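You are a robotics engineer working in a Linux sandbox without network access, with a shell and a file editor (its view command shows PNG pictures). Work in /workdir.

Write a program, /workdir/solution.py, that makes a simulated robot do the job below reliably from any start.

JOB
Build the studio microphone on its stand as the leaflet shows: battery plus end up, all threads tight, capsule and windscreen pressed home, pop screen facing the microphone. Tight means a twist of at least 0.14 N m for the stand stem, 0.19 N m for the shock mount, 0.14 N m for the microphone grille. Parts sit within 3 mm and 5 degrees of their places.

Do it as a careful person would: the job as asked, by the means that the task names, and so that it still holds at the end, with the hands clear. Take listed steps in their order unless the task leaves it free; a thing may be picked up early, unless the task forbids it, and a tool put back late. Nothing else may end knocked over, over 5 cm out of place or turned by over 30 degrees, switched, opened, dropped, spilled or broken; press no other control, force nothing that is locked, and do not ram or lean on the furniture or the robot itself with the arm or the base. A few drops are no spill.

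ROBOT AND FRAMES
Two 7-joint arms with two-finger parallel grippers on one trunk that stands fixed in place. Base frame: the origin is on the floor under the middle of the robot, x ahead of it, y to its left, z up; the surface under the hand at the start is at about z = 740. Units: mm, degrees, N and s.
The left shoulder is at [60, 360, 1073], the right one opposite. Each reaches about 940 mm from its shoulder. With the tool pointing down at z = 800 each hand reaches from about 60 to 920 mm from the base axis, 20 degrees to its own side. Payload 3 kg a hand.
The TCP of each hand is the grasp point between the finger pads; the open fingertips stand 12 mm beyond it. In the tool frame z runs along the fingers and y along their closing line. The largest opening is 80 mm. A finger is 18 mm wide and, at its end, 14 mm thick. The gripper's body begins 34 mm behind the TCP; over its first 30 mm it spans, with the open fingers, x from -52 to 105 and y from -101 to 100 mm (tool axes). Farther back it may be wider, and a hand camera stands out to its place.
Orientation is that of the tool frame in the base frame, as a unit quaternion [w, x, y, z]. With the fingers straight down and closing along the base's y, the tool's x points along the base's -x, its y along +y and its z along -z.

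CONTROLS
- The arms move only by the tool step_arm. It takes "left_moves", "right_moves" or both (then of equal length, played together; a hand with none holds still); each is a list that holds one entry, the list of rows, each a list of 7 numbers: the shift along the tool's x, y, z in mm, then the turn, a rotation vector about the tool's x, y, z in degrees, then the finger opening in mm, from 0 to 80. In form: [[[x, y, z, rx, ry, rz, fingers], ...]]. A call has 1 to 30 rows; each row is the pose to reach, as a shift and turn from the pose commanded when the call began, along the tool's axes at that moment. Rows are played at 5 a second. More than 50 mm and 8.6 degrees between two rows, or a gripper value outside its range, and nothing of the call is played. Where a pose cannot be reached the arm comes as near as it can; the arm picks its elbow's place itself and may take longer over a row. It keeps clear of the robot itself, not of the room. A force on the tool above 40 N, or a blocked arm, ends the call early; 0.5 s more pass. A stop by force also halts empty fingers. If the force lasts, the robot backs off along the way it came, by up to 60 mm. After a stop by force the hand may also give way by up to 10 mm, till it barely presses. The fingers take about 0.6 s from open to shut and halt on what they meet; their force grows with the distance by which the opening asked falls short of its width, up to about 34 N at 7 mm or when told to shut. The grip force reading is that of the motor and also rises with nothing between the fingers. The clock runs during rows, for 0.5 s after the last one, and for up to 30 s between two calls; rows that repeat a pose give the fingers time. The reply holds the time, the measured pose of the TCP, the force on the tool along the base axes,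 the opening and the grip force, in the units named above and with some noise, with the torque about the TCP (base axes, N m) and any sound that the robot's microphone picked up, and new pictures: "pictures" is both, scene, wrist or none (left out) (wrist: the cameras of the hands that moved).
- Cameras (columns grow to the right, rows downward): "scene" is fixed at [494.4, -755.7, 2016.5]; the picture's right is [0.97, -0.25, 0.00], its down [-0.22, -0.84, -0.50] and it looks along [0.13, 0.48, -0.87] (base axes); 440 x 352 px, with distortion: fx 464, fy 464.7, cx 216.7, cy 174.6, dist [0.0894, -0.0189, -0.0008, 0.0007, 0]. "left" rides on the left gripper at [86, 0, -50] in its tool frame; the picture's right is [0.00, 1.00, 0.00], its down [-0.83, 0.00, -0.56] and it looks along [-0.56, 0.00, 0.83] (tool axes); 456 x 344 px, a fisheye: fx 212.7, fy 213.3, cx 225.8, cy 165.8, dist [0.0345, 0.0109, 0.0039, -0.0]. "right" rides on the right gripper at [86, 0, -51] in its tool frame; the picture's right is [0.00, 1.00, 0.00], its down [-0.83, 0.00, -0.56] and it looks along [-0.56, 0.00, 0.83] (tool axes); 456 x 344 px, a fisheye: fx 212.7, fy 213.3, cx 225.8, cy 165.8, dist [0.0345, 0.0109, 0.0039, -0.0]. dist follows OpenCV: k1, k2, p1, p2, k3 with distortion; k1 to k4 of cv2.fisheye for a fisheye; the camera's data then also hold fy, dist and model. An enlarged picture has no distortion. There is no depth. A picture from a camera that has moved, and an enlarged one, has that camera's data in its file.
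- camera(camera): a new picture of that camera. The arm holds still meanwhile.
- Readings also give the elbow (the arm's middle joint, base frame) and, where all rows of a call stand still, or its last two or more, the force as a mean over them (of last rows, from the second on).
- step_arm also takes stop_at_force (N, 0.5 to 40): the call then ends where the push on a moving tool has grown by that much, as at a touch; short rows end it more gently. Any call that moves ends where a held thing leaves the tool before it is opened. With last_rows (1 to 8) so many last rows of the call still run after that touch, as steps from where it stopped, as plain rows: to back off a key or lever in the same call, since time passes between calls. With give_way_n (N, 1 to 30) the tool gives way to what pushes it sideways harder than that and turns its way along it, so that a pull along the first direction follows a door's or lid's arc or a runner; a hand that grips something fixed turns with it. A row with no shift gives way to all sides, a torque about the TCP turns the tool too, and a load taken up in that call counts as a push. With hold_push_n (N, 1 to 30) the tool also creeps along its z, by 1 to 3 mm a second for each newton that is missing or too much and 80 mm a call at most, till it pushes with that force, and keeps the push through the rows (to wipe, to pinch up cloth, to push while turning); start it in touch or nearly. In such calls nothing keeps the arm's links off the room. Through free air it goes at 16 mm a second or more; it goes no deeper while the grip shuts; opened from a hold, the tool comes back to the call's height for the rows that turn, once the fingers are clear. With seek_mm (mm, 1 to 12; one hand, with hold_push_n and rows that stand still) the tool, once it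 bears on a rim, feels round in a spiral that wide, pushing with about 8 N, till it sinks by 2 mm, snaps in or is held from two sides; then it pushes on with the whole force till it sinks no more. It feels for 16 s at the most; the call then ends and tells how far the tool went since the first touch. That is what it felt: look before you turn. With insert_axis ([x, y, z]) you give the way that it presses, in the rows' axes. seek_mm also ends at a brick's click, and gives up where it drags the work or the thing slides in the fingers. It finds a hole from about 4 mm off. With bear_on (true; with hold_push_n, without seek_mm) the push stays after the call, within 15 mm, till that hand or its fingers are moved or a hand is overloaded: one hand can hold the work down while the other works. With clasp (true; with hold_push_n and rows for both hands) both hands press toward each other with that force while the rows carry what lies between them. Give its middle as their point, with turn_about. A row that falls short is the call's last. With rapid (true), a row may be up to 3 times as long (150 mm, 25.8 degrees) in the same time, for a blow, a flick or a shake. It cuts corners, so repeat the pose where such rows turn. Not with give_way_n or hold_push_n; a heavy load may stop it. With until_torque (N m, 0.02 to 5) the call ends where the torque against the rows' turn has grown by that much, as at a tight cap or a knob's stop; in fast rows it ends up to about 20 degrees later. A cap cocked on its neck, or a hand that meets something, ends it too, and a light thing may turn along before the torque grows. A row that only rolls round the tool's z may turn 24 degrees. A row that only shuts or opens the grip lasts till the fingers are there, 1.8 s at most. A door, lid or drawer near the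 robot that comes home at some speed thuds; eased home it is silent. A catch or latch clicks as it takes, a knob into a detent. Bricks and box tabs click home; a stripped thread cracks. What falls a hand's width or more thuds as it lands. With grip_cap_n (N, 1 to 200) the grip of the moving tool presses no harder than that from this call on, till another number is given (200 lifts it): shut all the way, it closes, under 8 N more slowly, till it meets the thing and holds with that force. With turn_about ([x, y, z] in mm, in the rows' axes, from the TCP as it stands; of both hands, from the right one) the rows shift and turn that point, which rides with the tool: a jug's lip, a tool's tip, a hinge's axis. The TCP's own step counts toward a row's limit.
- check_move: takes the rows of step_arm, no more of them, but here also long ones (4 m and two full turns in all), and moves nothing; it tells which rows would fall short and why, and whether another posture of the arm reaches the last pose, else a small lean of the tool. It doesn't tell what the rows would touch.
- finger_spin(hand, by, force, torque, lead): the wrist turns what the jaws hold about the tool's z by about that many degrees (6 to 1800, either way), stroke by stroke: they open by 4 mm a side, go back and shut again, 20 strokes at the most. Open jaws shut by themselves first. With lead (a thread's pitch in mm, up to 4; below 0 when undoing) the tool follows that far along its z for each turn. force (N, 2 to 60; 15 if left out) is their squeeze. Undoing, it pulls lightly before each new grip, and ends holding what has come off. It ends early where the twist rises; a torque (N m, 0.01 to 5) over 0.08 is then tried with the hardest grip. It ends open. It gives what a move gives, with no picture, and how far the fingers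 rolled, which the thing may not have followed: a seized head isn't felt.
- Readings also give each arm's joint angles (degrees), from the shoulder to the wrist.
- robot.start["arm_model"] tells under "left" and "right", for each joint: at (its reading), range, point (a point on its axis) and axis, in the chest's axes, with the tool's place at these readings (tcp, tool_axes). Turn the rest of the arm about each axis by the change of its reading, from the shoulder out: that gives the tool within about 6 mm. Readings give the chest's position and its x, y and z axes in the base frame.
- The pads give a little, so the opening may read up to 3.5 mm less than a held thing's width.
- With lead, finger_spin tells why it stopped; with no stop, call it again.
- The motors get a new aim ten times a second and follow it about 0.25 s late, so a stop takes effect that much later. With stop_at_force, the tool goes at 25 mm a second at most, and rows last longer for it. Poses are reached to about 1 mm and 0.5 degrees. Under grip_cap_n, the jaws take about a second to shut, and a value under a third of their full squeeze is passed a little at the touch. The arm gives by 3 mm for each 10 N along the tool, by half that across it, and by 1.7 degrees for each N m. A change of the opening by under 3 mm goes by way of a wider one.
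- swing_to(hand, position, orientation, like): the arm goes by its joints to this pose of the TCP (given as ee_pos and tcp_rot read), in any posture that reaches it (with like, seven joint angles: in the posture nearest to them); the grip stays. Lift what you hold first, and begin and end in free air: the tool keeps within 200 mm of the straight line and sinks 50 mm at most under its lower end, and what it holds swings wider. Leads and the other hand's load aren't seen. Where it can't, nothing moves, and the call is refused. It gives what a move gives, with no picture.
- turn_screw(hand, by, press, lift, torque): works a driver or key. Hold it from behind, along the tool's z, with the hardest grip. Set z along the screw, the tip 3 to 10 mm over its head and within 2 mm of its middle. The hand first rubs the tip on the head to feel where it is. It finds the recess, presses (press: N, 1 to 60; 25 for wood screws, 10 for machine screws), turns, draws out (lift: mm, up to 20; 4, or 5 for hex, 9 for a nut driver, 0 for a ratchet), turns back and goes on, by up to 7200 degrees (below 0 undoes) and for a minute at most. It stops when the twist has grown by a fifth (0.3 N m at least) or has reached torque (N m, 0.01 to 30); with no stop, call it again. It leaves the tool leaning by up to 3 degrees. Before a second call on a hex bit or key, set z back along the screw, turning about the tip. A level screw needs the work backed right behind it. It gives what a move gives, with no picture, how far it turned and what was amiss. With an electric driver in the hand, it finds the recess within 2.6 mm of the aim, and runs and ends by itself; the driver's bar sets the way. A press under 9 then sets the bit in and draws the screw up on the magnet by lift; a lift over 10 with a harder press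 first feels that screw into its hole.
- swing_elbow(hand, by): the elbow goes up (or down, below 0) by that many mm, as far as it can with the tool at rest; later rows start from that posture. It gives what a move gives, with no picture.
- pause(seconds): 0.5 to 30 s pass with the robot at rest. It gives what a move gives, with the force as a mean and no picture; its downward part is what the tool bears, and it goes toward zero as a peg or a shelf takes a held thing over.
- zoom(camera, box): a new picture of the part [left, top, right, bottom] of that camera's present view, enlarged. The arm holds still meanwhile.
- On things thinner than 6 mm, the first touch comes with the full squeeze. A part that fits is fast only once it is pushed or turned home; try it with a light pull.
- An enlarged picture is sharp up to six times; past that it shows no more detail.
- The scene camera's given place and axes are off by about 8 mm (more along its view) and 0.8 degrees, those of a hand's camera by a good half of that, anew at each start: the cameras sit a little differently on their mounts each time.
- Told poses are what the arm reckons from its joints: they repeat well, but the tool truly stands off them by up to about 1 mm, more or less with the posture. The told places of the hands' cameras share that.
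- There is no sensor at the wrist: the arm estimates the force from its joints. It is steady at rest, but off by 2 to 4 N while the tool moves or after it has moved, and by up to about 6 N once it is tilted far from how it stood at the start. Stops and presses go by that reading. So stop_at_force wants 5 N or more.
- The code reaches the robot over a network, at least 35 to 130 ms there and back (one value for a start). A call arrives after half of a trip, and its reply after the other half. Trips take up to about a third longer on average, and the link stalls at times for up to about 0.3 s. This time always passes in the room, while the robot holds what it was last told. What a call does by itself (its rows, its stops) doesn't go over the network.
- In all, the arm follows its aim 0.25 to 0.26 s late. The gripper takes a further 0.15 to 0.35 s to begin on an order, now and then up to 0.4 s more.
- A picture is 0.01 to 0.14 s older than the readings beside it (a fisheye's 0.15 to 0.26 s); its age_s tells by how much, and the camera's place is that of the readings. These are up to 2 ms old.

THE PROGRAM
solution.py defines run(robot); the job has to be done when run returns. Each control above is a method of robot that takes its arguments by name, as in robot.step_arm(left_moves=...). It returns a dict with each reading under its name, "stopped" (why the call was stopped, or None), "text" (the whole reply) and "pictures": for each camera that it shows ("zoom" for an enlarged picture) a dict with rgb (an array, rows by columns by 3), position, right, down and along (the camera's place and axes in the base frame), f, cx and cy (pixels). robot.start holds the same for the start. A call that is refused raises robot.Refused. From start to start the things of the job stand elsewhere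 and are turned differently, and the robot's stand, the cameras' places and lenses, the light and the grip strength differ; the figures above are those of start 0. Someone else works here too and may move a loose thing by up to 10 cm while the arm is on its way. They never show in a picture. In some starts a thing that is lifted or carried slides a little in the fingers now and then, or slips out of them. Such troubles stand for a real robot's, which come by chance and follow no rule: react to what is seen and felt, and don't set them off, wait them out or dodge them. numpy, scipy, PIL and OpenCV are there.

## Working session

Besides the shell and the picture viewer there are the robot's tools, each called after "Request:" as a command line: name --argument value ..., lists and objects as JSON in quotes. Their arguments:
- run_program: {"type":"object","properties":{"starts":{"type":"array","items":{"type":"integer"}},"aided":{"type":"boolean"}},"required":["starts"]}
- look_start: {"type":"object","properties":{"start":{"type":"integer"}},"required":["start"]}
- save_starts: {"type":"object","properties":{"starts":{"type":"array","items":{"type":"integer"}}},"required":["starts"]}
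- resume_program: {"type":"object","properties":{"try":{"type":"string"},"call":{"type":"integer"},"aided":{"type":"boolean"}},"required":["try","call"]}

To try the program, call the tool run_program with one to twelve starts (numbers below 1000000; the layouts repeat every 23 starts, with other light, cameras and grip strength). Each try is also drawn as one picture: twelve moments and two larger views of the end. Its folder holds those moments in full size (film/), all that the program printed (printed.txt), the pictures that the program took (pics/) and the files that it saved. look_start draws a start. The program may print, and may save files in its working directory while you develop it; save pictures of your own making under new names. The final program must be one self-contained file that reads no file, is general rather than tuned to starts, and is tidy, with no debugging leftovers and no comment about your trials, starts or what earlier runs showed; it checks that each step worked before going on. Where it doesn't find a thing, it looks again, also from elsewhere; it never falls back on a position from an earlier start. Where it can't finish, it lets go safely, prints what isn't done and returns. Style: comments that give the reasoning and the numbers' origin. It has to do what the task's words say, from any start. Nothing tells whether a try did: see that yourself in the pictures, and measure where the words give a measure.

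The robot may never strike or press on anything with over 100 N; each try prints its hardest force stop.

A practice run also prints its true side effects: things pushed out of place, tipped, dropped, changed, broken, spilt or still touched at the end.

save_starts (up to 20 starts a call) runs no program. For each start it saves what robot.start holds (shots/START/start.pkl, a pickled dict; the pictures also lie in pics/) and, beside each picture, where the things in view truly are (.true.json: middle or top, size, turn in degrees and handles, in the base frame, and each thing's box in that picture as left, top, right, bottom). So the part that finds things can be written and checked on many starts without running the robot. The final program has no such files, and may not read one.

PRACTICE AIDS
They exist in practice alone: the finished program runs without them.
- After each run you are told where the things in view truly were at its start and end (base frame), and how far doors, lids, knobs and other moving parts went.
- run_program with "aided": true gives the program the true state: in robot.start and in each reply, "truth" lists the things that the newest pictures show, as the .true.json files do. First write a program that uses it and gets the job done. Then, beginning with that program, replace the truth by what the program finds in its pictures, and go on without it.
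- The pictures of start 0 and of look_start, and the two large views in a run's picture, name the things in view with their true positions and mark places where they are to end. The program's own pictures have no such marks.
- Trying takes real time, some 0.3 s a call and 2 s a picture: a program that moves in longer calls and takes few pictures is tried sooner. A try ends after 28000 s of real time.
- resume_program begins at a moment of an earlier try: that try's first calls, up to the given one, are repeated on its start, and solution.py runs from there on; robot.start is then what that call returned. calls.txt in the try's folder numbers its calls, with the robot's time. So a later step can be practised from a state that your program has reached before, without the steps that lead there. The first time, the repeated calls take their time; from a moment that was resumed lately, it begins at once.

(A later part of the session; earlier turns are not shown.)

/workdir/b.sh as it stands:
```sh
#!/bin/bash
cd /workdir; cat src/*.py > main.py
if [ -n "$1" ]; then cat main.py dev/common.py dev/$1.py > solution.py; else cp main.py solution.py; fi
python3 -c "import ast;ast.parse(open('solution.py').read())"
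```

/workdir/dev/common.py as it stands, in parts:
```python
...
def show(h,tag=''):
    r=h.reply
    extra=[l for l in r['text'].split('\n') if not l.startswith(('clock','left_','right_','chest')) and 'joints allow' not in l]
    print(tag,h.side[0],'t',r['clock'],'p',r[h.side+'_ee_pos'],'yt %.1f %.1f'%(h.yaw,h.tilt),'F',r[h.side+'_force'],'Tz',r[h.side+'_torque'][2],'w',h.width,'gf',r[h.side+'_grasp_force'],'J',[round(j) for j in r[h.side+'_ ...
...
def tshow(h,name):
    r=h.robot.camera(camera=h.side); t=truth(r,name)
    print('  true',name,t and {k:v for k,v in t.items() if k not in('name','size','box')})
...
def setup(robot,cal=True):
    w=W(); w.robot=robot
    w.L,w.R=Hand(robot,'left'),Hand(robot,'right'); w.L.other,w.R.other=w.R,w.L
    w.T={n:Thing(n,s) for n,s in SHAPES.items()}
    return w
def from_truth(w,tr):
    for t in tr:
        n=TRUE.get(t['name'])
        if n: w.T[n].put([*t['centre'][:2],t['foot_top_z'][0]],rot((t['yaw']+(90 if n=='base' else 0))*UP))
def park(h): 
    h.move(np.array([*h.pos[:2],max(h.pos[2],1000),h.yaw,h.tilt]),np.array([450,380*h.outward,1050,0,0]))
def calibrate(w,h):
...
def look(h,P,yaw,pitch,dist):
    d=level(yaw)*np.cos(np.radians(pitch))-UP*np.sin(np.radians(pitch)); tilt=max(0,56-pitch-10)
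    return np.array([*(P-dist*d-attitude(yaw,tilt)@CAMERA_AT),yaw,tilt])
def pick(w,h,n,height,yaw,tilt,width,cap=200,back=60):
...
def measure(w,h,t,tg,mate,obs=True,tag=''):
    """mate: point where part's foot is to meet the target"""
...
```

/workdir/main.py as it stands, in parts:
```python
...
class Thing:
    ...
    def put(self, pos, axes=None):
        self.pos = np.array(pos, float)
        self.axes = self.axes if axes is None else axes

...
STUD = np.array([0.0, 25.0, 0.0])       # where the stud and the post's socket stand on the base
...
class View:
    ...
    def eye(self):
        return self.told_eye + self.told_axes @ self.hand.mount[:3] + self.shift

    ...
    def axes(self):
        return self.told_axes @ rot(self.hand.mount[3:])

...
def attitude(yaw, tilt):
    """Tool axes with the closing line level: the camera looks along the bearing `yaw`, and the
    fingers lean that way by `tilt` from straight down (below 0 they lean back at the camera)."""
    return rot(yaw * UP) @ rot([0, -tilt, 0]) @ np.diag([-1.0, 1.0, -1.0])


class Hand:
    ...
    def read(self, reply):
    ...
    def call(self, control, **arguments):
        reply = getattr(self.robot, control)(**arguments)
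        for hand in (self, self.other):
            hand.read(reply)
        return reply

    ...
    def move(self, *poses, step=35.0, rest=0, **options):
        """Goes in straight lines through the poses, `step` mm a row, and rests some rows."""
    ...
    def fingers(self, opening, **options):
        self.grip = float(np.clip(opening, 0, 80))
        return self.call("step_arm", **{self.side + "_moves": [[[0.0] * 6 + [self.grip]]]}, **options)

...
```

Request:
run_program --starts '[7]' --aided true

```text
start 7: the program ran to its end; ended at 85 s after 60 calls; force stops 0; side effects: none; picture: runs/010_start7/film.png
truly, at the start (base frame, mm): microphone body middle [711.0, -72.0, 797.0], turned -142.0 degrees; name cube middle [749.0, 411.0, 755.0], turned 29.0 degrees; green battery middle [582.0, -15.0, 765.0], turned 17.0 degrees; orange channel ring middle [565.0, 379.0, 744.0], turned 20.0 degrees; square post middle [744.0, -215.0, 819.0], turned -83.0 degrees; pop screen middle [722.0, -276.0, 824.0], turned -83.0 degrees; stand stem middle [569.0, 144.0, 765.0], turned -116.0 degrees; shock mount middle [593.0, 79.0, 765.0], turned -177.0 degrees; microphone capsule middle [875.0, -3.0, 756.0], turned 52.0 degrees; microphone grille middle [725.0, 269.0, 765.0], turned -131.0 degrees; red windscreen middle [596.0, 264.0, 767.0], turned -70.0 degrees; microphone parts stand middle [706.0, -214.0, 764.0], turned -83.0 degrees; clear tube middle [780.0, -425.0, 815.0], turned -90.0 degrees; brass collar middle [680.0, -465.0, 749.0], turned -90.0 degrees; microphone stand base middle [740.0, 75.0, 760.0], turned -90.0 degrees; striped drum middle [785.0, -515.0, 799.0], turned -90.0 degrees
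truly, at the end (base frame, mm): microphone body middle [711.0, -72.0, 797.0], turned -142.0 degrees; name cube middle [749.0, 411.0, 755.0], turned 29.0 degrees; green battery middle [582.0, -15.0, 765.0], turned 17.0 degrees; orange channel ring middle [565.0, 379.0, 744.0], turned 20.0 degrees; square post middle [744.0, -215.0, 819.0], turned -83.0 degrees; pop screen middle [722.0, -276.0, 824.0], turned -83.0 degrees; stand stem middle [569.0, 144.0, 765.0], turned -116.0 degrees; shock mount middle [593.0, 79.0, 765.0], turned -177.0 degrees; microphone capsule middle [875.0, -3.0, 756.0], turned 52.0 degrees; microphone grille middle [725.0, 269.0, 765.0], turned -131.0 degrees; red windscreen middle [596.0, 264.0, 767.0], turned -70.0 degrees; microphone stand base middle [740.0, 75.0, 760.0], turned -90.0 degrees; microphone parts stand middle [706.0, -214.0, 764.0], turned -83.0 degrees; microphone leaflet middle [1085.0, 166.0, 873.0], turned -89.0 degrees; clear tube middle [780.0, -425.0, 815.0], turned -90.0 degrees; brass collar middle [680.0, -465.0, 749.0], turned -90.0 degrees
zero (0.0 0.0 0.1) (-0.1 0.0 0.0) (0.0 0.0 0.1) (0.0 0.0 0.1) (0.0 0.0 0.1)
pause (-0.1 0.0 0.1) (0.0 0.0 0.1) (-0.1 0.0 0.1)
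[0.3, 0, 0] (-0.1 0.0 0.1) (1.1 0.1 -0.3) (1.1 0.0 -0.1) (1.1 0.1 -0.2) (1.7 0.6 -0.3) (1.7 0.5 -0.1)
[-0.3, 0, 0] (1.7 0.5 -0.2) (0.9 0.3 0.0) (0.8 0.3 -0.2) (0.8 0.3 -0.2) (0.8 0.3 -0.2) (-0.1 0.0 0.0)
[0, 0.3, 0] (-0.2 0.0 -0.1) (0.0 1.2 -0.3) (0.0 1.1 -0.4) (0.0 1.1 -0.4) (-0.3 2.2 -0.2) (-0.4 2.1 -0.3)
[0, -0.3, 0] (-0.4 2.1 -0.2) (-0.4 2.1 -0.3) (-0.2 1.1 -0.2) (-0.2 1.1 -0.1) (-0.2 1.1 -0.2) (-0.1 0.0 -0.1)
[0, 0, -2] (0.0 0.2 -2.5) (0.2 0.1 -4.7) (0.2 -0.1 -5.6) (0.2 0.2 -7.8) (0.3 0.1 -9.8) (0.2 0.0 -12.2)
[0, 0, 2] (0.2 0.1 -9.6) (0.3 0.2 -8.5) (0.3 0.3 -6.4) (0.2 0.2 -4.2) (0.0 0.3 -1.7) (0.1 0.3 0.3)
updown (-0.1 0.3 10.1) (0.0 0.7 -0.1) (0.1 0.4 10.1) (-0.2 0.7 -0.3) (0.2 0.6 9.9) (0.2 0.7 -0.1) (0.2 0.9 9.7) (0.2 0.9 -0.3)
updown stop (-0.1 0.2 10.3) (0.0 0.5 -0.3) (0.1 0.7 10.3) (0.2 0.8 -0.1) (0.1 0.6 9.5) (0.3 0.7 -0.6)
```

```bash
cd /workdir
cat >> dev/common.py <<'E'
class Count:
    def __init__(s,robot,n=0): s._r=robot; s.n=n; s.start=robot.start; s.Refused=robot.Refused
    def __getattr__(s,k):
        f=getattr(s._r,k)
        def g(**kw):
            s.n+=1; return f(**kw)
        return g
def save(w,tag):
    w.L.call('pause',seconds=.5)
    st={'n':w.robot.n,'T':{n:(t.pos,t.axes) for n,t in w.T.items()},'H':{h.side:(h.mount,h.yaw,h.grip,h.held and h.held.name,getattr(h,'held_at',None),getattr(h,'held_axes',None),h.camera_axes) for h in(w.L,w.R)}}
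    pickle.dump(st,open('ck_%s.pkl'%tag,'wb')); print('CHECKPOINT',tag,w.robot.n)
def load(robot,path):
    st=pickle.load(open('/workdir/runs/'+path,'rb'))
    robot=Count(robot,st['n']); robot.start=dict(robot.start,pictures=pickle.load(open('/workdir/shots/7/start.pkl','rb'))['pictures'])
    w=setup(robot)
    for n,(p,a) in st['T'].items(): w.T[n].pos,w.T[n].axes=p,a
    for h in(w.L,w.R):
        h.mount,h.yaw,h.grip,n,h.held_at,h.held_axes,h.camera_axes=st['H'][h.side]; h.held=n and w.T[n]; h.read(robot.start)
    return w
def exact(h,pose):
    for i in range(3):
        h.move(pose+[0,0,3,0,0],pose,step=3.5,rest=1)
        e=h.pose-pose
        if np.abs(e[:2]).max()<.25: break
    print('  exact',i,e.round(2))
def hover(w,h,n,tg,mate,yaw,tilt,gap=3,obs=None):
    t=w.T[n]; S=tg.pos+tg.axes@mate
    if obs is not None: h.other.move(look(h.other,S+[0,0,15],obs,25,310))
    rel=attitude(yaw,tilt)@h.held_at
    goal=np.array([*(S+[0,0,gap]-rel),yaw,tilt]); top=max(goal[2]+25,930-rel[2])
    top=min(top,goal[2]+25) if goal[2]>900 else top
    h.move(np.array([*h.pos[:2],max(top,h.pos[2]),h.yaw,h.tilt]),np.array([*goal[:2],top,yaw,tilt])); h.move(goal,rest=2); show(h,'hover')
    d=measure(w,h,t,tg,mate,obs is not None); exact(h,h.pose+[d[0],d[1],d[2]+gap,0,0])
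    return h.pos[2]-(t.pos[2]-(tg.pos+tg.axes@mate)[2])
def sink(h,z0,depth,force=6,step=1.2):
    h.move(np.array([*h.pos[:2],z0-depth,h.yaw,h.tilt]),step=step,stop_at_force=force); print('  sunk %.1f'%(z0-h.pos[2]),'F',h.force,'stopped' if h.reply['stopped'] else '',h.pos, [l for l in h.reply['text'].split('\n') if 'ound' in l or 'lick' in l])
def extra(h): return [l[:110] for l in h.reply['text'].split('\n') if not l.startswith(('clock','left_','right_','chest')) and 'joints allow' not in l]
def stroke(h,deg,per,lead,**kw):
    n=int(np.ceil(abs(deg)/per)); y0=h.yaw
    rows=[[0,0,lead*deg/360*k/n,0,0,deg*k/n,h.grip] for k in range(1,n+1)]
    h.call('step_arm',**{h.side+'_moves':[rows]},**kw); return y0-h.yaw
def tz(h): return h.reply[h.side+'_torque'][2]
E
cat > dev/e3.py <<'E'
def run(robot):
    robot=Count(robot)
    w=setup(robot); from_truth(w,robot.start['truth']); L,R,T=w.L,w.R,w.T
    T['base'].put([740,75,740],np.eye(3))
    park(L); calibrate(w,R); park(R); calibrate(w,L)
    pick(w,L,'stem',30,-20,0,22)
    z0=hover(w,L,'stem',T['base'],STUD+[0,0,31.8],20,0,obs=65)
    sink(L,z0,14); tshow(L,'stem'); save(w,'stem_on')
    for i in range(16):
        a=stroke(L,120,12,1.5,until_torque=.08); print(i,'turned %.0f'%a,'Tz',tz(L),'F',L.force,L.pos,extra(L))
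        if L.reply['stopped']: break
        L.fingers(30); stroke(L,-a,24,0); t0=tz(L); L.fingers(0); print('   open Tz',t0,'shut',tz(L),L.force)
    tshow(L,'stem'); save(w,'stem_seated')
E
./b.sh e3
```

```text
(no output)
```

Request:
run_program --starts '[7]' --aided true

```text
start 7: the program ran to its end; ended at 69 s after 38 calls; force stops 0; side effects: mc stem is still touched; picture: runs/011_start7/film.png
truly, at the start (base frame, mm): microphone body middle [711.0, -72.0, 797.0], turned -142.0 degrees; name cube middle [749.0, 411.0, 755.0], turned 29.0 degrees; green battery middle [582.0, -15.0, 765.0], turned 17.0 degrees; orange channel ring middle [565.0, 379.0, 744.0], turned 20.0 degrees; square post middle [744.0, -215.0, 819.0], turned -83.0 degrees; pop screen middle [722.0, -276.0, 824.0], turned -83.0 degrees; stand stem middle [569.0, 144.0, 765.0], turned -116.0 degrees; shock mount middle [593.0, 79.0, 765.0], turned -177.0 degrees; microphone capsule middle [875.0, -3.0, 756.0], turned 52.0 degrees; microphone grille middle [725.0, 269.0, 765.0], turned -131.0 degrees; red windscreen middle [596.0, 264.0, 767.0], turned -70.0 degrees; microphone parts stand middle [706.0, -214.0, 764.0], turned -83.0 degrees; clear tube middle [780.0, -425.0, 815.0], turned -90.0 degrees; brass collar middle [680.0, -465.0, 749.0], turned -90.0 degrees; microphone stand base middle [740.0, 75.0, 760.0], turned -90.0 degrees; striped drum middle [785.0, -515.0, 799.0], turned -90.0 degrees
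truly, at the end (base frame, mm): microphone body middle [711.0, -72.0, 797.0], turned -142.0 degrees; name cube middle [749.0, 411.0, 755.0], turned 29.0 degrees; green battery middle [582.0, -15.0, 765.0], turned 17.0 degrees; orange channel ring middle [565.0, 379.0, 744.0], turned 20.0 degrees; square post middle [744.0, -215.0, 819.0], turned -83.0 degrees; stand stem middle [740.0, 100.0, 790.0], turned -92.0 degrees; shock mount middle [593.0, 79.0, 765.0], turned -177.0 degrees; microphone capsule middle [875.0, -3.0, 756.0], turned 52.0 degrees; microphone grille middle [725.0, 269.0, 765.0], turned -131.0 degrees; red windscreen middle [596.0, 264.0, 767.0], turned -70.0 degrees; microphone stand base middle [740.0, 75.0, 760.0], turned -90.0 degrees; microphone parts stand middle [706.0, -214.0, 764.0], turned -83.0 degrees; microphone leaflet middle [1085.0, 166.0, 873.0], turned -89.0 degrees; clear tube middle [780.0, -425.0, 815.0], turned -90.0 degrees
right [-2.05 -0.9  -2.11 -0.08  0.03 -0.22] [741.68  75.52 740.  ] -0.14 [0.88]
left [-5.54 -1.99 -4.26  0.18 -0.19  0.47] [740.43  74.08 740.  ] -0.12 [0.84]
stem seen [569.87 143.74 740.  ] [ 0.87 -0.26 -0.  ] [0.85]
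at l t 46.9 p [569.9, 144.6, 769.4] yt -20.0 0.3 F [-0.3, 0.8, 1.6] Tz 0.07 w 38.1 gf 0.0 J [21, 32, 2, 125, -2, 23, 4] 
shut l t 48.4 p [569.9, 144.5, 769.6] yt -20.0 0.4 F [-2.4, 1.0, 1.0] Tz 0.03 w 21.4 gf 39.0 J [21, 32, 2, 125, -2, 23, 4] 
lifted l t 50.0 p [570.2, 144.4, 829.3] yt -20.0 0.1 F [-1.8, 0.6, 0.0] Tz -0.04 w 21.4 gf 38.9 J [21, 24, 2, 126, -2, 30, 4] 
hover l t 57.8 p [739.9, 99.8, 803.9] yt 20.0 -0.1 F [-0.1, 1.2, -0.1] Tz -0.03 w 21.4 gf 39.4 J [23, 52, -2, 80, 2, 49, 40] 
 1 held [-0.21  1.07  0.15 -0.34 -0.08] target [-0.36  0.43  0.13] off [-0.53  0.65  2.52] [0.85 0.82] [ 0. -0. -0.]
 2 held [-0.21  1.06  0.14 -0.35 -0.16] target [-0.33  0.42  0.18] off [-0.52  0.67  2.46] [0.84 0.77] [-1.2 -0.7 -0.3]
  exact 2 [-0.22  0.57 -0.24  0.    0.  ]
  sunk 6.9 F [-0.3  2.1  2.6] stopped [739.8  99.3 794.5] []
  true stem {'centre': [740.0, 100.0, 790.0], 'yaw': -76.0, 'tilt': 0, 'foot_top_z': [765.0, 816.0]}
CHECKPOINT stem_on 35
0 turned 16 Tz 0.07 F [-0.2  0.6  0.5] [739.8  99.2 794.4] ['stopped in row 3 (left hand): the torque grew by the amount asked; the commanded pose is now the measured one']
  true stem {'centre': [740.0, 100.0, 790.0], 'yaw': -92.0, 'tilt': 0, 'foot_top_z': [765.0, 816.0]}
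CHECKPOINT stem_seated 38
```

```bash
cd /workdir; cat > dev/e4.py <<'E'
def run(robot):
    w=load(robot,'011_start7/ck_stem_on.pkl'); L,R,T=w.L,w.R,w.T
    def st(a,per=12,**kw):
        d=stroke(L,a,per,1.5 if L.grip==0 else 0,**kw); t=tz(L); s=L.reply['stopped']; L.call('pause',seconds=.5); return '%d:%.2f/%.2f%s'%(d,t,tz(L),'S' if s else '')
    print('rest',tz(L))
    print('grip',*[st(20) for i in range(4)])
    L.fingers(30); print('open',tz(L),*[st(-20) for i in range(4)],*[st(20) for i in range(3)])
    print('open until',*[st(s*60,until_torque=u) for u in(.04,.08,.12) for s in(-1,1)])
    L.move(np.array([*L.pos,20,0]))
    for i in range(18):
        L.fingers(0); t=tz(L); r=st(120,until_torque=.15); print(i,t,r,end='; ')
        if 'S' in r: break
        L.fingers(30); stroke(L,-120,24,0)
    print('fine',*[st(2,1) for i in range(8)])
    tshow(L,'stem'); save(w,'stem_seated')
E
./b.sh e4
```

```text
(no output)
```

Request:
resume_program --try "011_start7" --call 35 --aided true

```text
start 7: the program ran to its end; ended at 134 s after 57 calls; force stops 0; side effects: mc stem is still touched; picture: runs/012_start7/film.png
truly, at the start (base frame, mm): microphone body middle [711.0, -72.0, 797.0], turned -142.0 degrees; name cube middle [749.0, 411.0, 755.0], turned 29.0 degrees; green battery middle [582.0, -15.0, 765.0], turned 17.0 degrees; orange channel ring middle [565.0, 379.0, 744.0], turned 20.0 degrees; square post middle [744.0, -215.0, 819.0], turned -83.0 degrees; pop screen middle [722.0, -276.0, 824.0], turned -83.0 degrees; stand stem middle [569.0, 144.0, 765.0], turned -116.0 degrees; shock mount middle [593.0, 79.0, 765.0], turned -177.0 degrees; microphone capsule middle [875.0, -3.0, 756.0], turned 52.0 degrees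; microphone grille middle [725.0, 269.0, 765.0], turned -131.0 degrees; red windscreen middle [596.0, 264.0, 767.0], turned -70.0 degrees; microphone parts stand middle [706.0, -214.0, 764.0], turned -83.0 degrees; clear tube middle [780.0, -425.0, 815.0], turned -90.0 degrees; brass collar middle [680.0, -465.0, 749.0], turned -90.0 degrees; microphone stand base middle [740.0, 75.0, 760.0], turned -90.0 degrees; striped drum middle [785.0, -515.0, 799.0], turned -90.0 degrees
truly, at the end (base frame, mm): microphone body middle [711.0, -72.0, 797.0], turned -142.0 degrees; name cube middle [749.0, 411.0, 755.0], turned 29.0 degrees; green battery middle [582.0, -15.0, 765.0], turned 17.0 degrees; orange channel ring middle [565.0, 379.0, 744.0], turned 20.0 degrees; square post middle [744.0, -215.0, 819.0], turned -83.0 degrees; stand stem middle [740.0, 100.0, 789.0], turned 72.0 degrees; shock mount middle [593.0, 79.0, 765.0], turned -177.0 degrees; microphone capsule middle [875.0, -3.0, 756.0], turned 52.0 degrees; microphone grille middle [725.0, 269.0, 765.0], turned -131.0 degrees; red windscreen middle [596.0, 264.0, 767.0], turned -70.0 degrees; microphone stand base middle [740.0, 75.0, 760.0], turned -90.0 degrees; microphone parts stand middle [706.0, -214.0, 764.0], turned -83.0 degrees; microphone leaflet middle [1085.0, 166.0, 873.0], turned -89.0 degrees; clear tube middle [780.0, -425.0, 815.0], turned -90.0 degrees
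rest -0.1
grip 19:0.06/0.06 20:0.06/0.05 19:0.12/0.07 20:0.11/0.09
open 0.0 -20:0.08/0.06 -19:0.03/0.02 -20:0.00/0.06 -20:0.04/0.00 20:-0.09/-0.06 19:0.10/0.01 20:0.03/0.02
open until -31:0.02/0.03S 13:0.04/0.09S -60:0.05/-0.02 37:0.04/0.03S -60:-0.03/0.07 60:0.02/-0.05
0 -0.02 116:0.07/0.03S; fine 2:0.08/0.07 1:0.08/0.07 2:0.07/0.05 1:-0.01/-0.03 2:0.05/0.02 1:0.06/0.05 2:0.05/0.04 2:-0.01/-0.03
  true stem {'centre': [740.0, 100.0, 789.0], 'yaw': 72.0, 'tilt': 0, 'foot_top_z': [764.0, 815.0]}
CHECKPOINT stem_seated 92
```

```bash
cd /workdir && cat b.sh && wc -l src/* dev/*.py && cat src/a_core.py
```

```text
#!/bin/bash
cd /workdir; cat src/*.py > main.py
if [ -n "$1" ]; then cat main.py dev/common.py dev/$1.py > solution.py; else cp main.py solution.py; fi
python3 -c "import ast;ast.parse(open('solution.py').read())"
  263 src/a_core.py
  203 src/b_vision.py
  103 src/c_hand.py
  122 dev/common.py
   71 dev/dims.py
   20 dev/dims2.py
   29 dev/dims3.py
   10 dev/dims4.py
   17 dev/e1.py
   16 dev/e2.py
   13 dev/e3.py
   15 dev/e4.py
   54 dev/exp.py
   41 dev/lib0.py
   44 dev/lib1.py
   16 dev/mont.py
   80 dev/vis1.py
 1117 total
"""Builds the studio microphone on its stand, in the leaflet's order.

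Every part is known by its shape. It is found, and later measured, by laying the edges
of that shape over enlarged pictures from the hands' cameras. Units: mm, degrees, N, s.
"""
import itertools

import cv2
import numpy as np
from scipy.spatial.transform import Rotation

TABLE = 740.0                       # height of the table top, from the task
UP = np.array([0.0, 0.0, 1.0])


class Trouble(Exception):
    """A step that did not work, and that trying again has not mended."""


def rot(vector):
    """Rotation matrix of a rotation vector in degrees."""
    return Rotation.from_rotvec(np.asarray(vector, float), degrees=True).as_matrix()


def rotvec(matrix):
    return Rotation.from_matrix(matrix).as_rotvec(degrees=True)


def unit(v):
    return v / np.maximum(np.linalg.norm(v, axis=-1, keepdims=True), 1e-9)


def bearing(v):
    return np.degrees(np.arctan2(v[1], v[0]))


def wrap(angle, period=360.0):
    return (angle + period / 2) % period - period / 2


def level(yaw):
    """The level unit vector with this bearing."""
    return rot(yaw * UP)[:, 0]


# ---------------------------------------------------------------- shapes

class Lathe:
    """A turned shape, given by its outline as (radius, height) corners.

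    Each corner is a circle that shows as an edge, except those listed in `smooth`.
    """
    rim_only = False

    def __init__(self, outline, at=(0, 0, 0), axes=np.eye(3), smooth=()):
        self.outline = np.array(outline, float)
        self.at, self.axes, self.smooth = np.array(at, float), axes, smooth

    def edges(self, eye):
        """Points and tangents of the circles, and of the flanks as seen from the eye."""
        eye = (eye - self.at) @ self.axes
        facing = np.arctan2(eye[1], eye[0])
        points, tangents = [], []
        for i, (r, z) in enumerate(self.outline):
            if r > 0 and i not in self.smooth:
                a = facing + np.linspace(0, 2 * np.pi, int(16 + 2.5 * r), endpoint=False)
                points.append(np.c_[r * np.cos(a), r * np.sin(a), z + 0 * a])
                tangents.append(np.c_[-np.sin(a), np.cos(a), 0 * a])
        for (r0, z0), (r1, z1) in zip(self.outline[:-1], self.outline[1:]):
            if z1 - z0 < 1.5:
                continue
            # The line of sight grazes a cone where cos(angle) = radius at eye level / range.
            graze = (r0 + (r1 - r0) / (z1 - z0) * (eye[2] - z0)) / (np.hypot(*eye[:2]) + 1e-6)
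            if abs(graze) < 1:
                n = int((z1 - z0) / 1.5)
                for a in facing + np.arccos(graze) * np.array([-1, 1]):
                    out = np.array([np.cos(a), np.sin(a), 0])
                    foot, run = out * r0 + z0 * UP, out * (r1 - r0) + (z1 - z0) * UP
                    points.append(foot + run * (np.arange(n)[:, None] + 0.5) / n)
                    tangents.append(np.tile(unit(run), (n, 1)))
        return np.vstack(points) @ self.axes.T + self.at, np.vstack(tangents) @ self.axes.T

    def distance(self, points):
        """Distance to the surface, below zero inside."""
        q = (points - self.at) @ self.axes
        r, z = np.hypot(q[..., 0], q[..., 1]), q[..., 2]
        nearest, inside = np.full(r.shape, 1e3), np.zeros(r.shape, bool)
        for (r0, z0), (r1, z1) in zip(self.outline, np.roll(self.outline, -1, 0)):
            dr, dz = r1 - r0, z1 - z0
            if r0 == r1 == 0 or dr == dz == 0:
                continue
            t = np.clip(((r - r0) * dr + (z - z0) * dz) / (dr * dr + dz * dz), 0, 1)
            nearest = np.minimum(nearest, np.hypot(r - r0 - t * dr, z - z0 - t * dz))
            if dz:
                inside ^= ((z0 > z) != (z1 > z)) & (r < r0 + (z - z0) * dr / dz)
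        return np.where(inside, -nearest, nearest)

    def skin(self):
        """Points about 4 mm apart all over the surface."""
        rings = []
        for p, q in zip(self.outline, np.roll(self.outline, -1, 0)):
            for r, z in np.linspace(p, q, int(np.linalg.norm(q - p) / 4) + 1, endpoint=False):
                a = np.linspace(0, 2 * np.pi, int(1.6 * r) + 1, endpoint=False)
                rings.append(np.c_[r * np.cos(a), r * np.sin(a), z + 0 * a])
        return np.vstack(rings) @ self.axes.T + self.at


class Block:
    """A box between two corners. With `corner`, its upright edges are rounded that much,
    and only its rim against the table is looked for."""

    def __init__(self, low, high, corner=0.0):
        low, high = np.minimum(low, high), np.maximum(low, high)
        self.at, self.half = (low + high) / 2, (high - low) / 2
        self.corner, self.rim_only = corner, corner > 0

    def edges(self, eye):
        points, tangents = [], []
        for i in range(2 if self.corner else 3):
            j, k = (i + 1) % 3, (i + 2) % 3
            n = int(min(1.4 * self.half[i], 40))
            for u, v in itertools.product({-self.half[j], self.half[j]},
                                          {-self.half[k], self.half[k]}):
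                line = np.zeros((n, 3))
                line[:, i] = np.linspace(-0.9, 0.9, n) * (self.half[i] - self.corner)
                line[:, j], line[:, k] = u, v
                points.append(line)
                tangents.append(np.tile(np.eye(3)[i], (n, 1)))
        return np.vstack(points) + self.at, np.vstack(tangents)

    def distance(self, points):
        q = np.abs(points - self.at) - self.half
        x, y, z = q[..., 0] + self.corner, q[..., 1] + self.corner, q[..., 2]
        flat = (np.hypot(np.maximum(x, 0), np.maximum(y, 0))
                + np.minimum(np.maximum(x, y), 0) - self.corner)
        return np.where((flat > 0) & (z > 0), np.hypot(flat, z), np.maximum(flat, z))

    def skin(self):
        lines = [np.linspace(-h, h, int(h / 3) + 2) for h in self.half]
        grid = np.stack(np.meshgrid(*lines), -1).reshape(-1, 3) + self.at
        return grid[np.abs(self.distance(grid)) < 2]


def square(half, z0, z1, x=0.0, y=0.0):
    return Block((x - half, y - half, z0), (x + half, y + half, z1))


class Thing:
    """Shapes that move as one. `pos` is the middle of its foot, `axes` its orientation."""
    SIGHT_STEPS = np.array([0.6, 1, 1.6, 2.5, 4, 6, 9, 12, 16, 20, 25, 30, 36, 43, 50, 60, 75])

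    def __init__(self, name, shapes):
        self.name, self.shapes = name, shapes
        self.pos, self.axes = None, np.eye(3)
        self.own_skin = np.vstack([shape.skin() for shape in shapes])
        self.height = self.own_skin[:, 2].max()
        self.radius = np.hypot(*self.own_skin[:, :2].T).max()

    def put(self, pos, axes=None):
        self.pos = np.array(pos, float)
        self.axes = self.axes if axes is None else axes

    def point(self, height):
        return self.pos + height * self.axes[:, 2]

    @property
    def yaw(self):
        return bearing(self.axes[:, 0])

    @property
    def lean(self):
        return np.degrees(np.arccos(np.clip(self.axes[2, 2], -1, 1)))

    def skin(self):
        return self.own_skin @ self.axes.T + self.pos

    def distance(self, points):
        local = (points - self.pos) @ self.axes
        return np.min([shape.distance(local) for shape in self.shapes], axis=0)

    def hides(self, points, eye):
        """Which of the points this thing hides from the eye, or comes within 0.7 mm of hiding."""
        way, middle = unit(eye - points), self.point(self.height / 2)
        reach = np.linalg.norm(self.own_skin - self.height / 2 * UP, axis=1).max()
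        along = ((middle - points) * way).sum(1)
        near = np.linalg.norm(points + along[:, None] * way - middle, axis=1) < reach + 1
        steps = along[near, None] + np.arange(-reach, reach, 3.0)
        steps = np.clip(steps, 2.5, np.linalg.norm(eye - points[near], axis=1)[:, None] - 40)
        hidden = np.zeros(len(points), bool)
        samples = points[near, None] + way[near, None] * steps[..., None]
        hidden[near] = (self.distance(samples) < 0.7).any(1)
        return hidden

    def edges(self, eye):
        """The edges that face the eye: points and tangents in the thing's own frame."""
        eye = (eye - self.pos) @ self.axes
        found = []
        for shape in self.shapes:
            points, tangents = shape.edges(eye)
            sight = unit(eye - points)[:, None] * self.SIGHT_STEPS[:, None]
            clear = np.ones(len(points), bool)
            for other in self.shapes:
                clear &= (other.distance(points[:, None] + sight) > -0.03).all(1)
            if shape.rim_only:
                clear &= (shape.distance(points[:, None] - sight) > -0.03).all(1)
            found.append(np.c_[points, tangents][clear])
        found = np.vstack(found)
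        return found[:, :3], found[:, 3:]


# The kit. All sizes were measured by fitting these shapes to close pictures from several sides.
STUD = np.array([0.0, 25.0, 0.0])       # where the stud and the post's socket stand on the base
SOCKET = np.array([0.0, -50.0, 0.0])
SHAPES = {
    "base": [
        Block((-59.7, -84.6, 0), (59.7, 84.6, 14.8), corner=32),
        Lathe([(0, 16), (16, 16), (14, 20), (4.9, 20), (4.9, 30), (4, 31.8), (0, 31.8)],
              at=STUD, smooth=(4,)),
        square(8.4, 16, 40, y=SOCKET[1]), square(6.5, 40, 40, y=SOCKET[1])],
    "parts stand": [Block((-79.5, -67, 0.5), (79.5, 67, 8.3), corner=1)],
    "stem": [Lathe([(0, 0), (11, 0), (11, 14), (11, 38.6), (9.8, 39.7), (4.9, 39.7),
                    (4.9, 48.5), (4, 49), (4, 50.6), (0, 50.6)], smooth=(3, 6, 7))],
    "shock mount": [
        Lathe([(0, 0), (12, 0), (12, 12), (19, 12), (19, 49.8), (16.7, 49.8), (15.4, 48.4),
               (15.4, 20), (0, 20)], smooth=(2, 3, 7)),
        Lathe([(24.9, 16), (28.9, 16), (28.9, 20.4), (24.9, 20.4)]),
        Lathe([(24.9, 42), (28.9, 42), (28.9, 46.5), (24.9, 46.5)])],
    "body": [Lathe([(0, 0), (14.9, 0.5), (14.9, 96.9), (11.9, 96.9), (11.9, 114), (11.2, 115),
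                    (8.5, 115), (7.5, 113.8), (7.5, 55), (0, 55)], smooth=(8,))],
    "name cube": [square(25, 0, 30), Lathe([(15.6, 30)])],
    "battery": [Lathe([(0, 0), (7.1, 0.5), (7.1, 36.2), (7.1, 48.9), (2.4, 48.9), (2.4, 50.3),
                       (0, 50.3)], smooth=(4,))],
    "ring": [Lathe([(12.4, 0), (16.95, 0.4), (16.95, 8.5), (16.4, 9), (13.4, 9), (12.4, 8)],
                   smooth=(2,))],
    "capsule": [Lathe([(0, 0), (7.1, 0), (7.1, 8), (11.6, 8), (11.6, 28), (10, 32), (0, 32)],
                      smooth=(2, 4))],
    "grille": [Lathe([(0, 0), (16.6, 0), (16.6, 10), (21.05, 14.5), (21.05, 42), (17.9, 48.3),
                      (10, 49.6), (0, 50)], smooth=(2, 6))],
    "windscreen": [Lathe([(0, 0), (28.4, 0.5), (28.4, 37.3), (26.6, 45), (20, 50.5), (10, 53.5),
                          (0, 54)], smooth=(3, 4, 5))],
    "post": [square(4.95, 0, 139.5)],
    "pop screen": [
        square(8.35, 0, 26.5),
        Lathe([(0, -1), (34.8, -1), (34.8, -3.8), (39.7, -3.8), (39.7, 3.8), (34.8, 3.8),
               (34.8, 1), (0, 1)], at=(0, 0, 65.5), axes=rot([0, 90, 0]), smooth=(1, 6))],
}


def gripper_shapes(opening):
    """The hand in its tool frame: sizes from the task, and from pictures of it."""
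    shapes = [Block((-22, -104, -110), (22, 104, -34)),     # body
              Block((-46, -46, -300), (46, 46, -95)),       # wrist
              Block((-33, -90, -150), (33, 90, -75)),       # flange and handle
              Block((-53, -18, -80), (-22, 18, -43)),       # block at the back
              Block((68, -15, -80), (106, 15, -36)),        # camera
              Block((22, -8, -98), (75, 8, -60))]           # its stalk
    for side in (-1, 1):
        inner = side * opening / 2
        shapes += [Block((-9, inner, -7), (9, inner + side * 14.5, 12)),
                   Block((-10.5, inner + side * 8, -34), (10.5, inner + side * 26, -7))]
    return shapes
```

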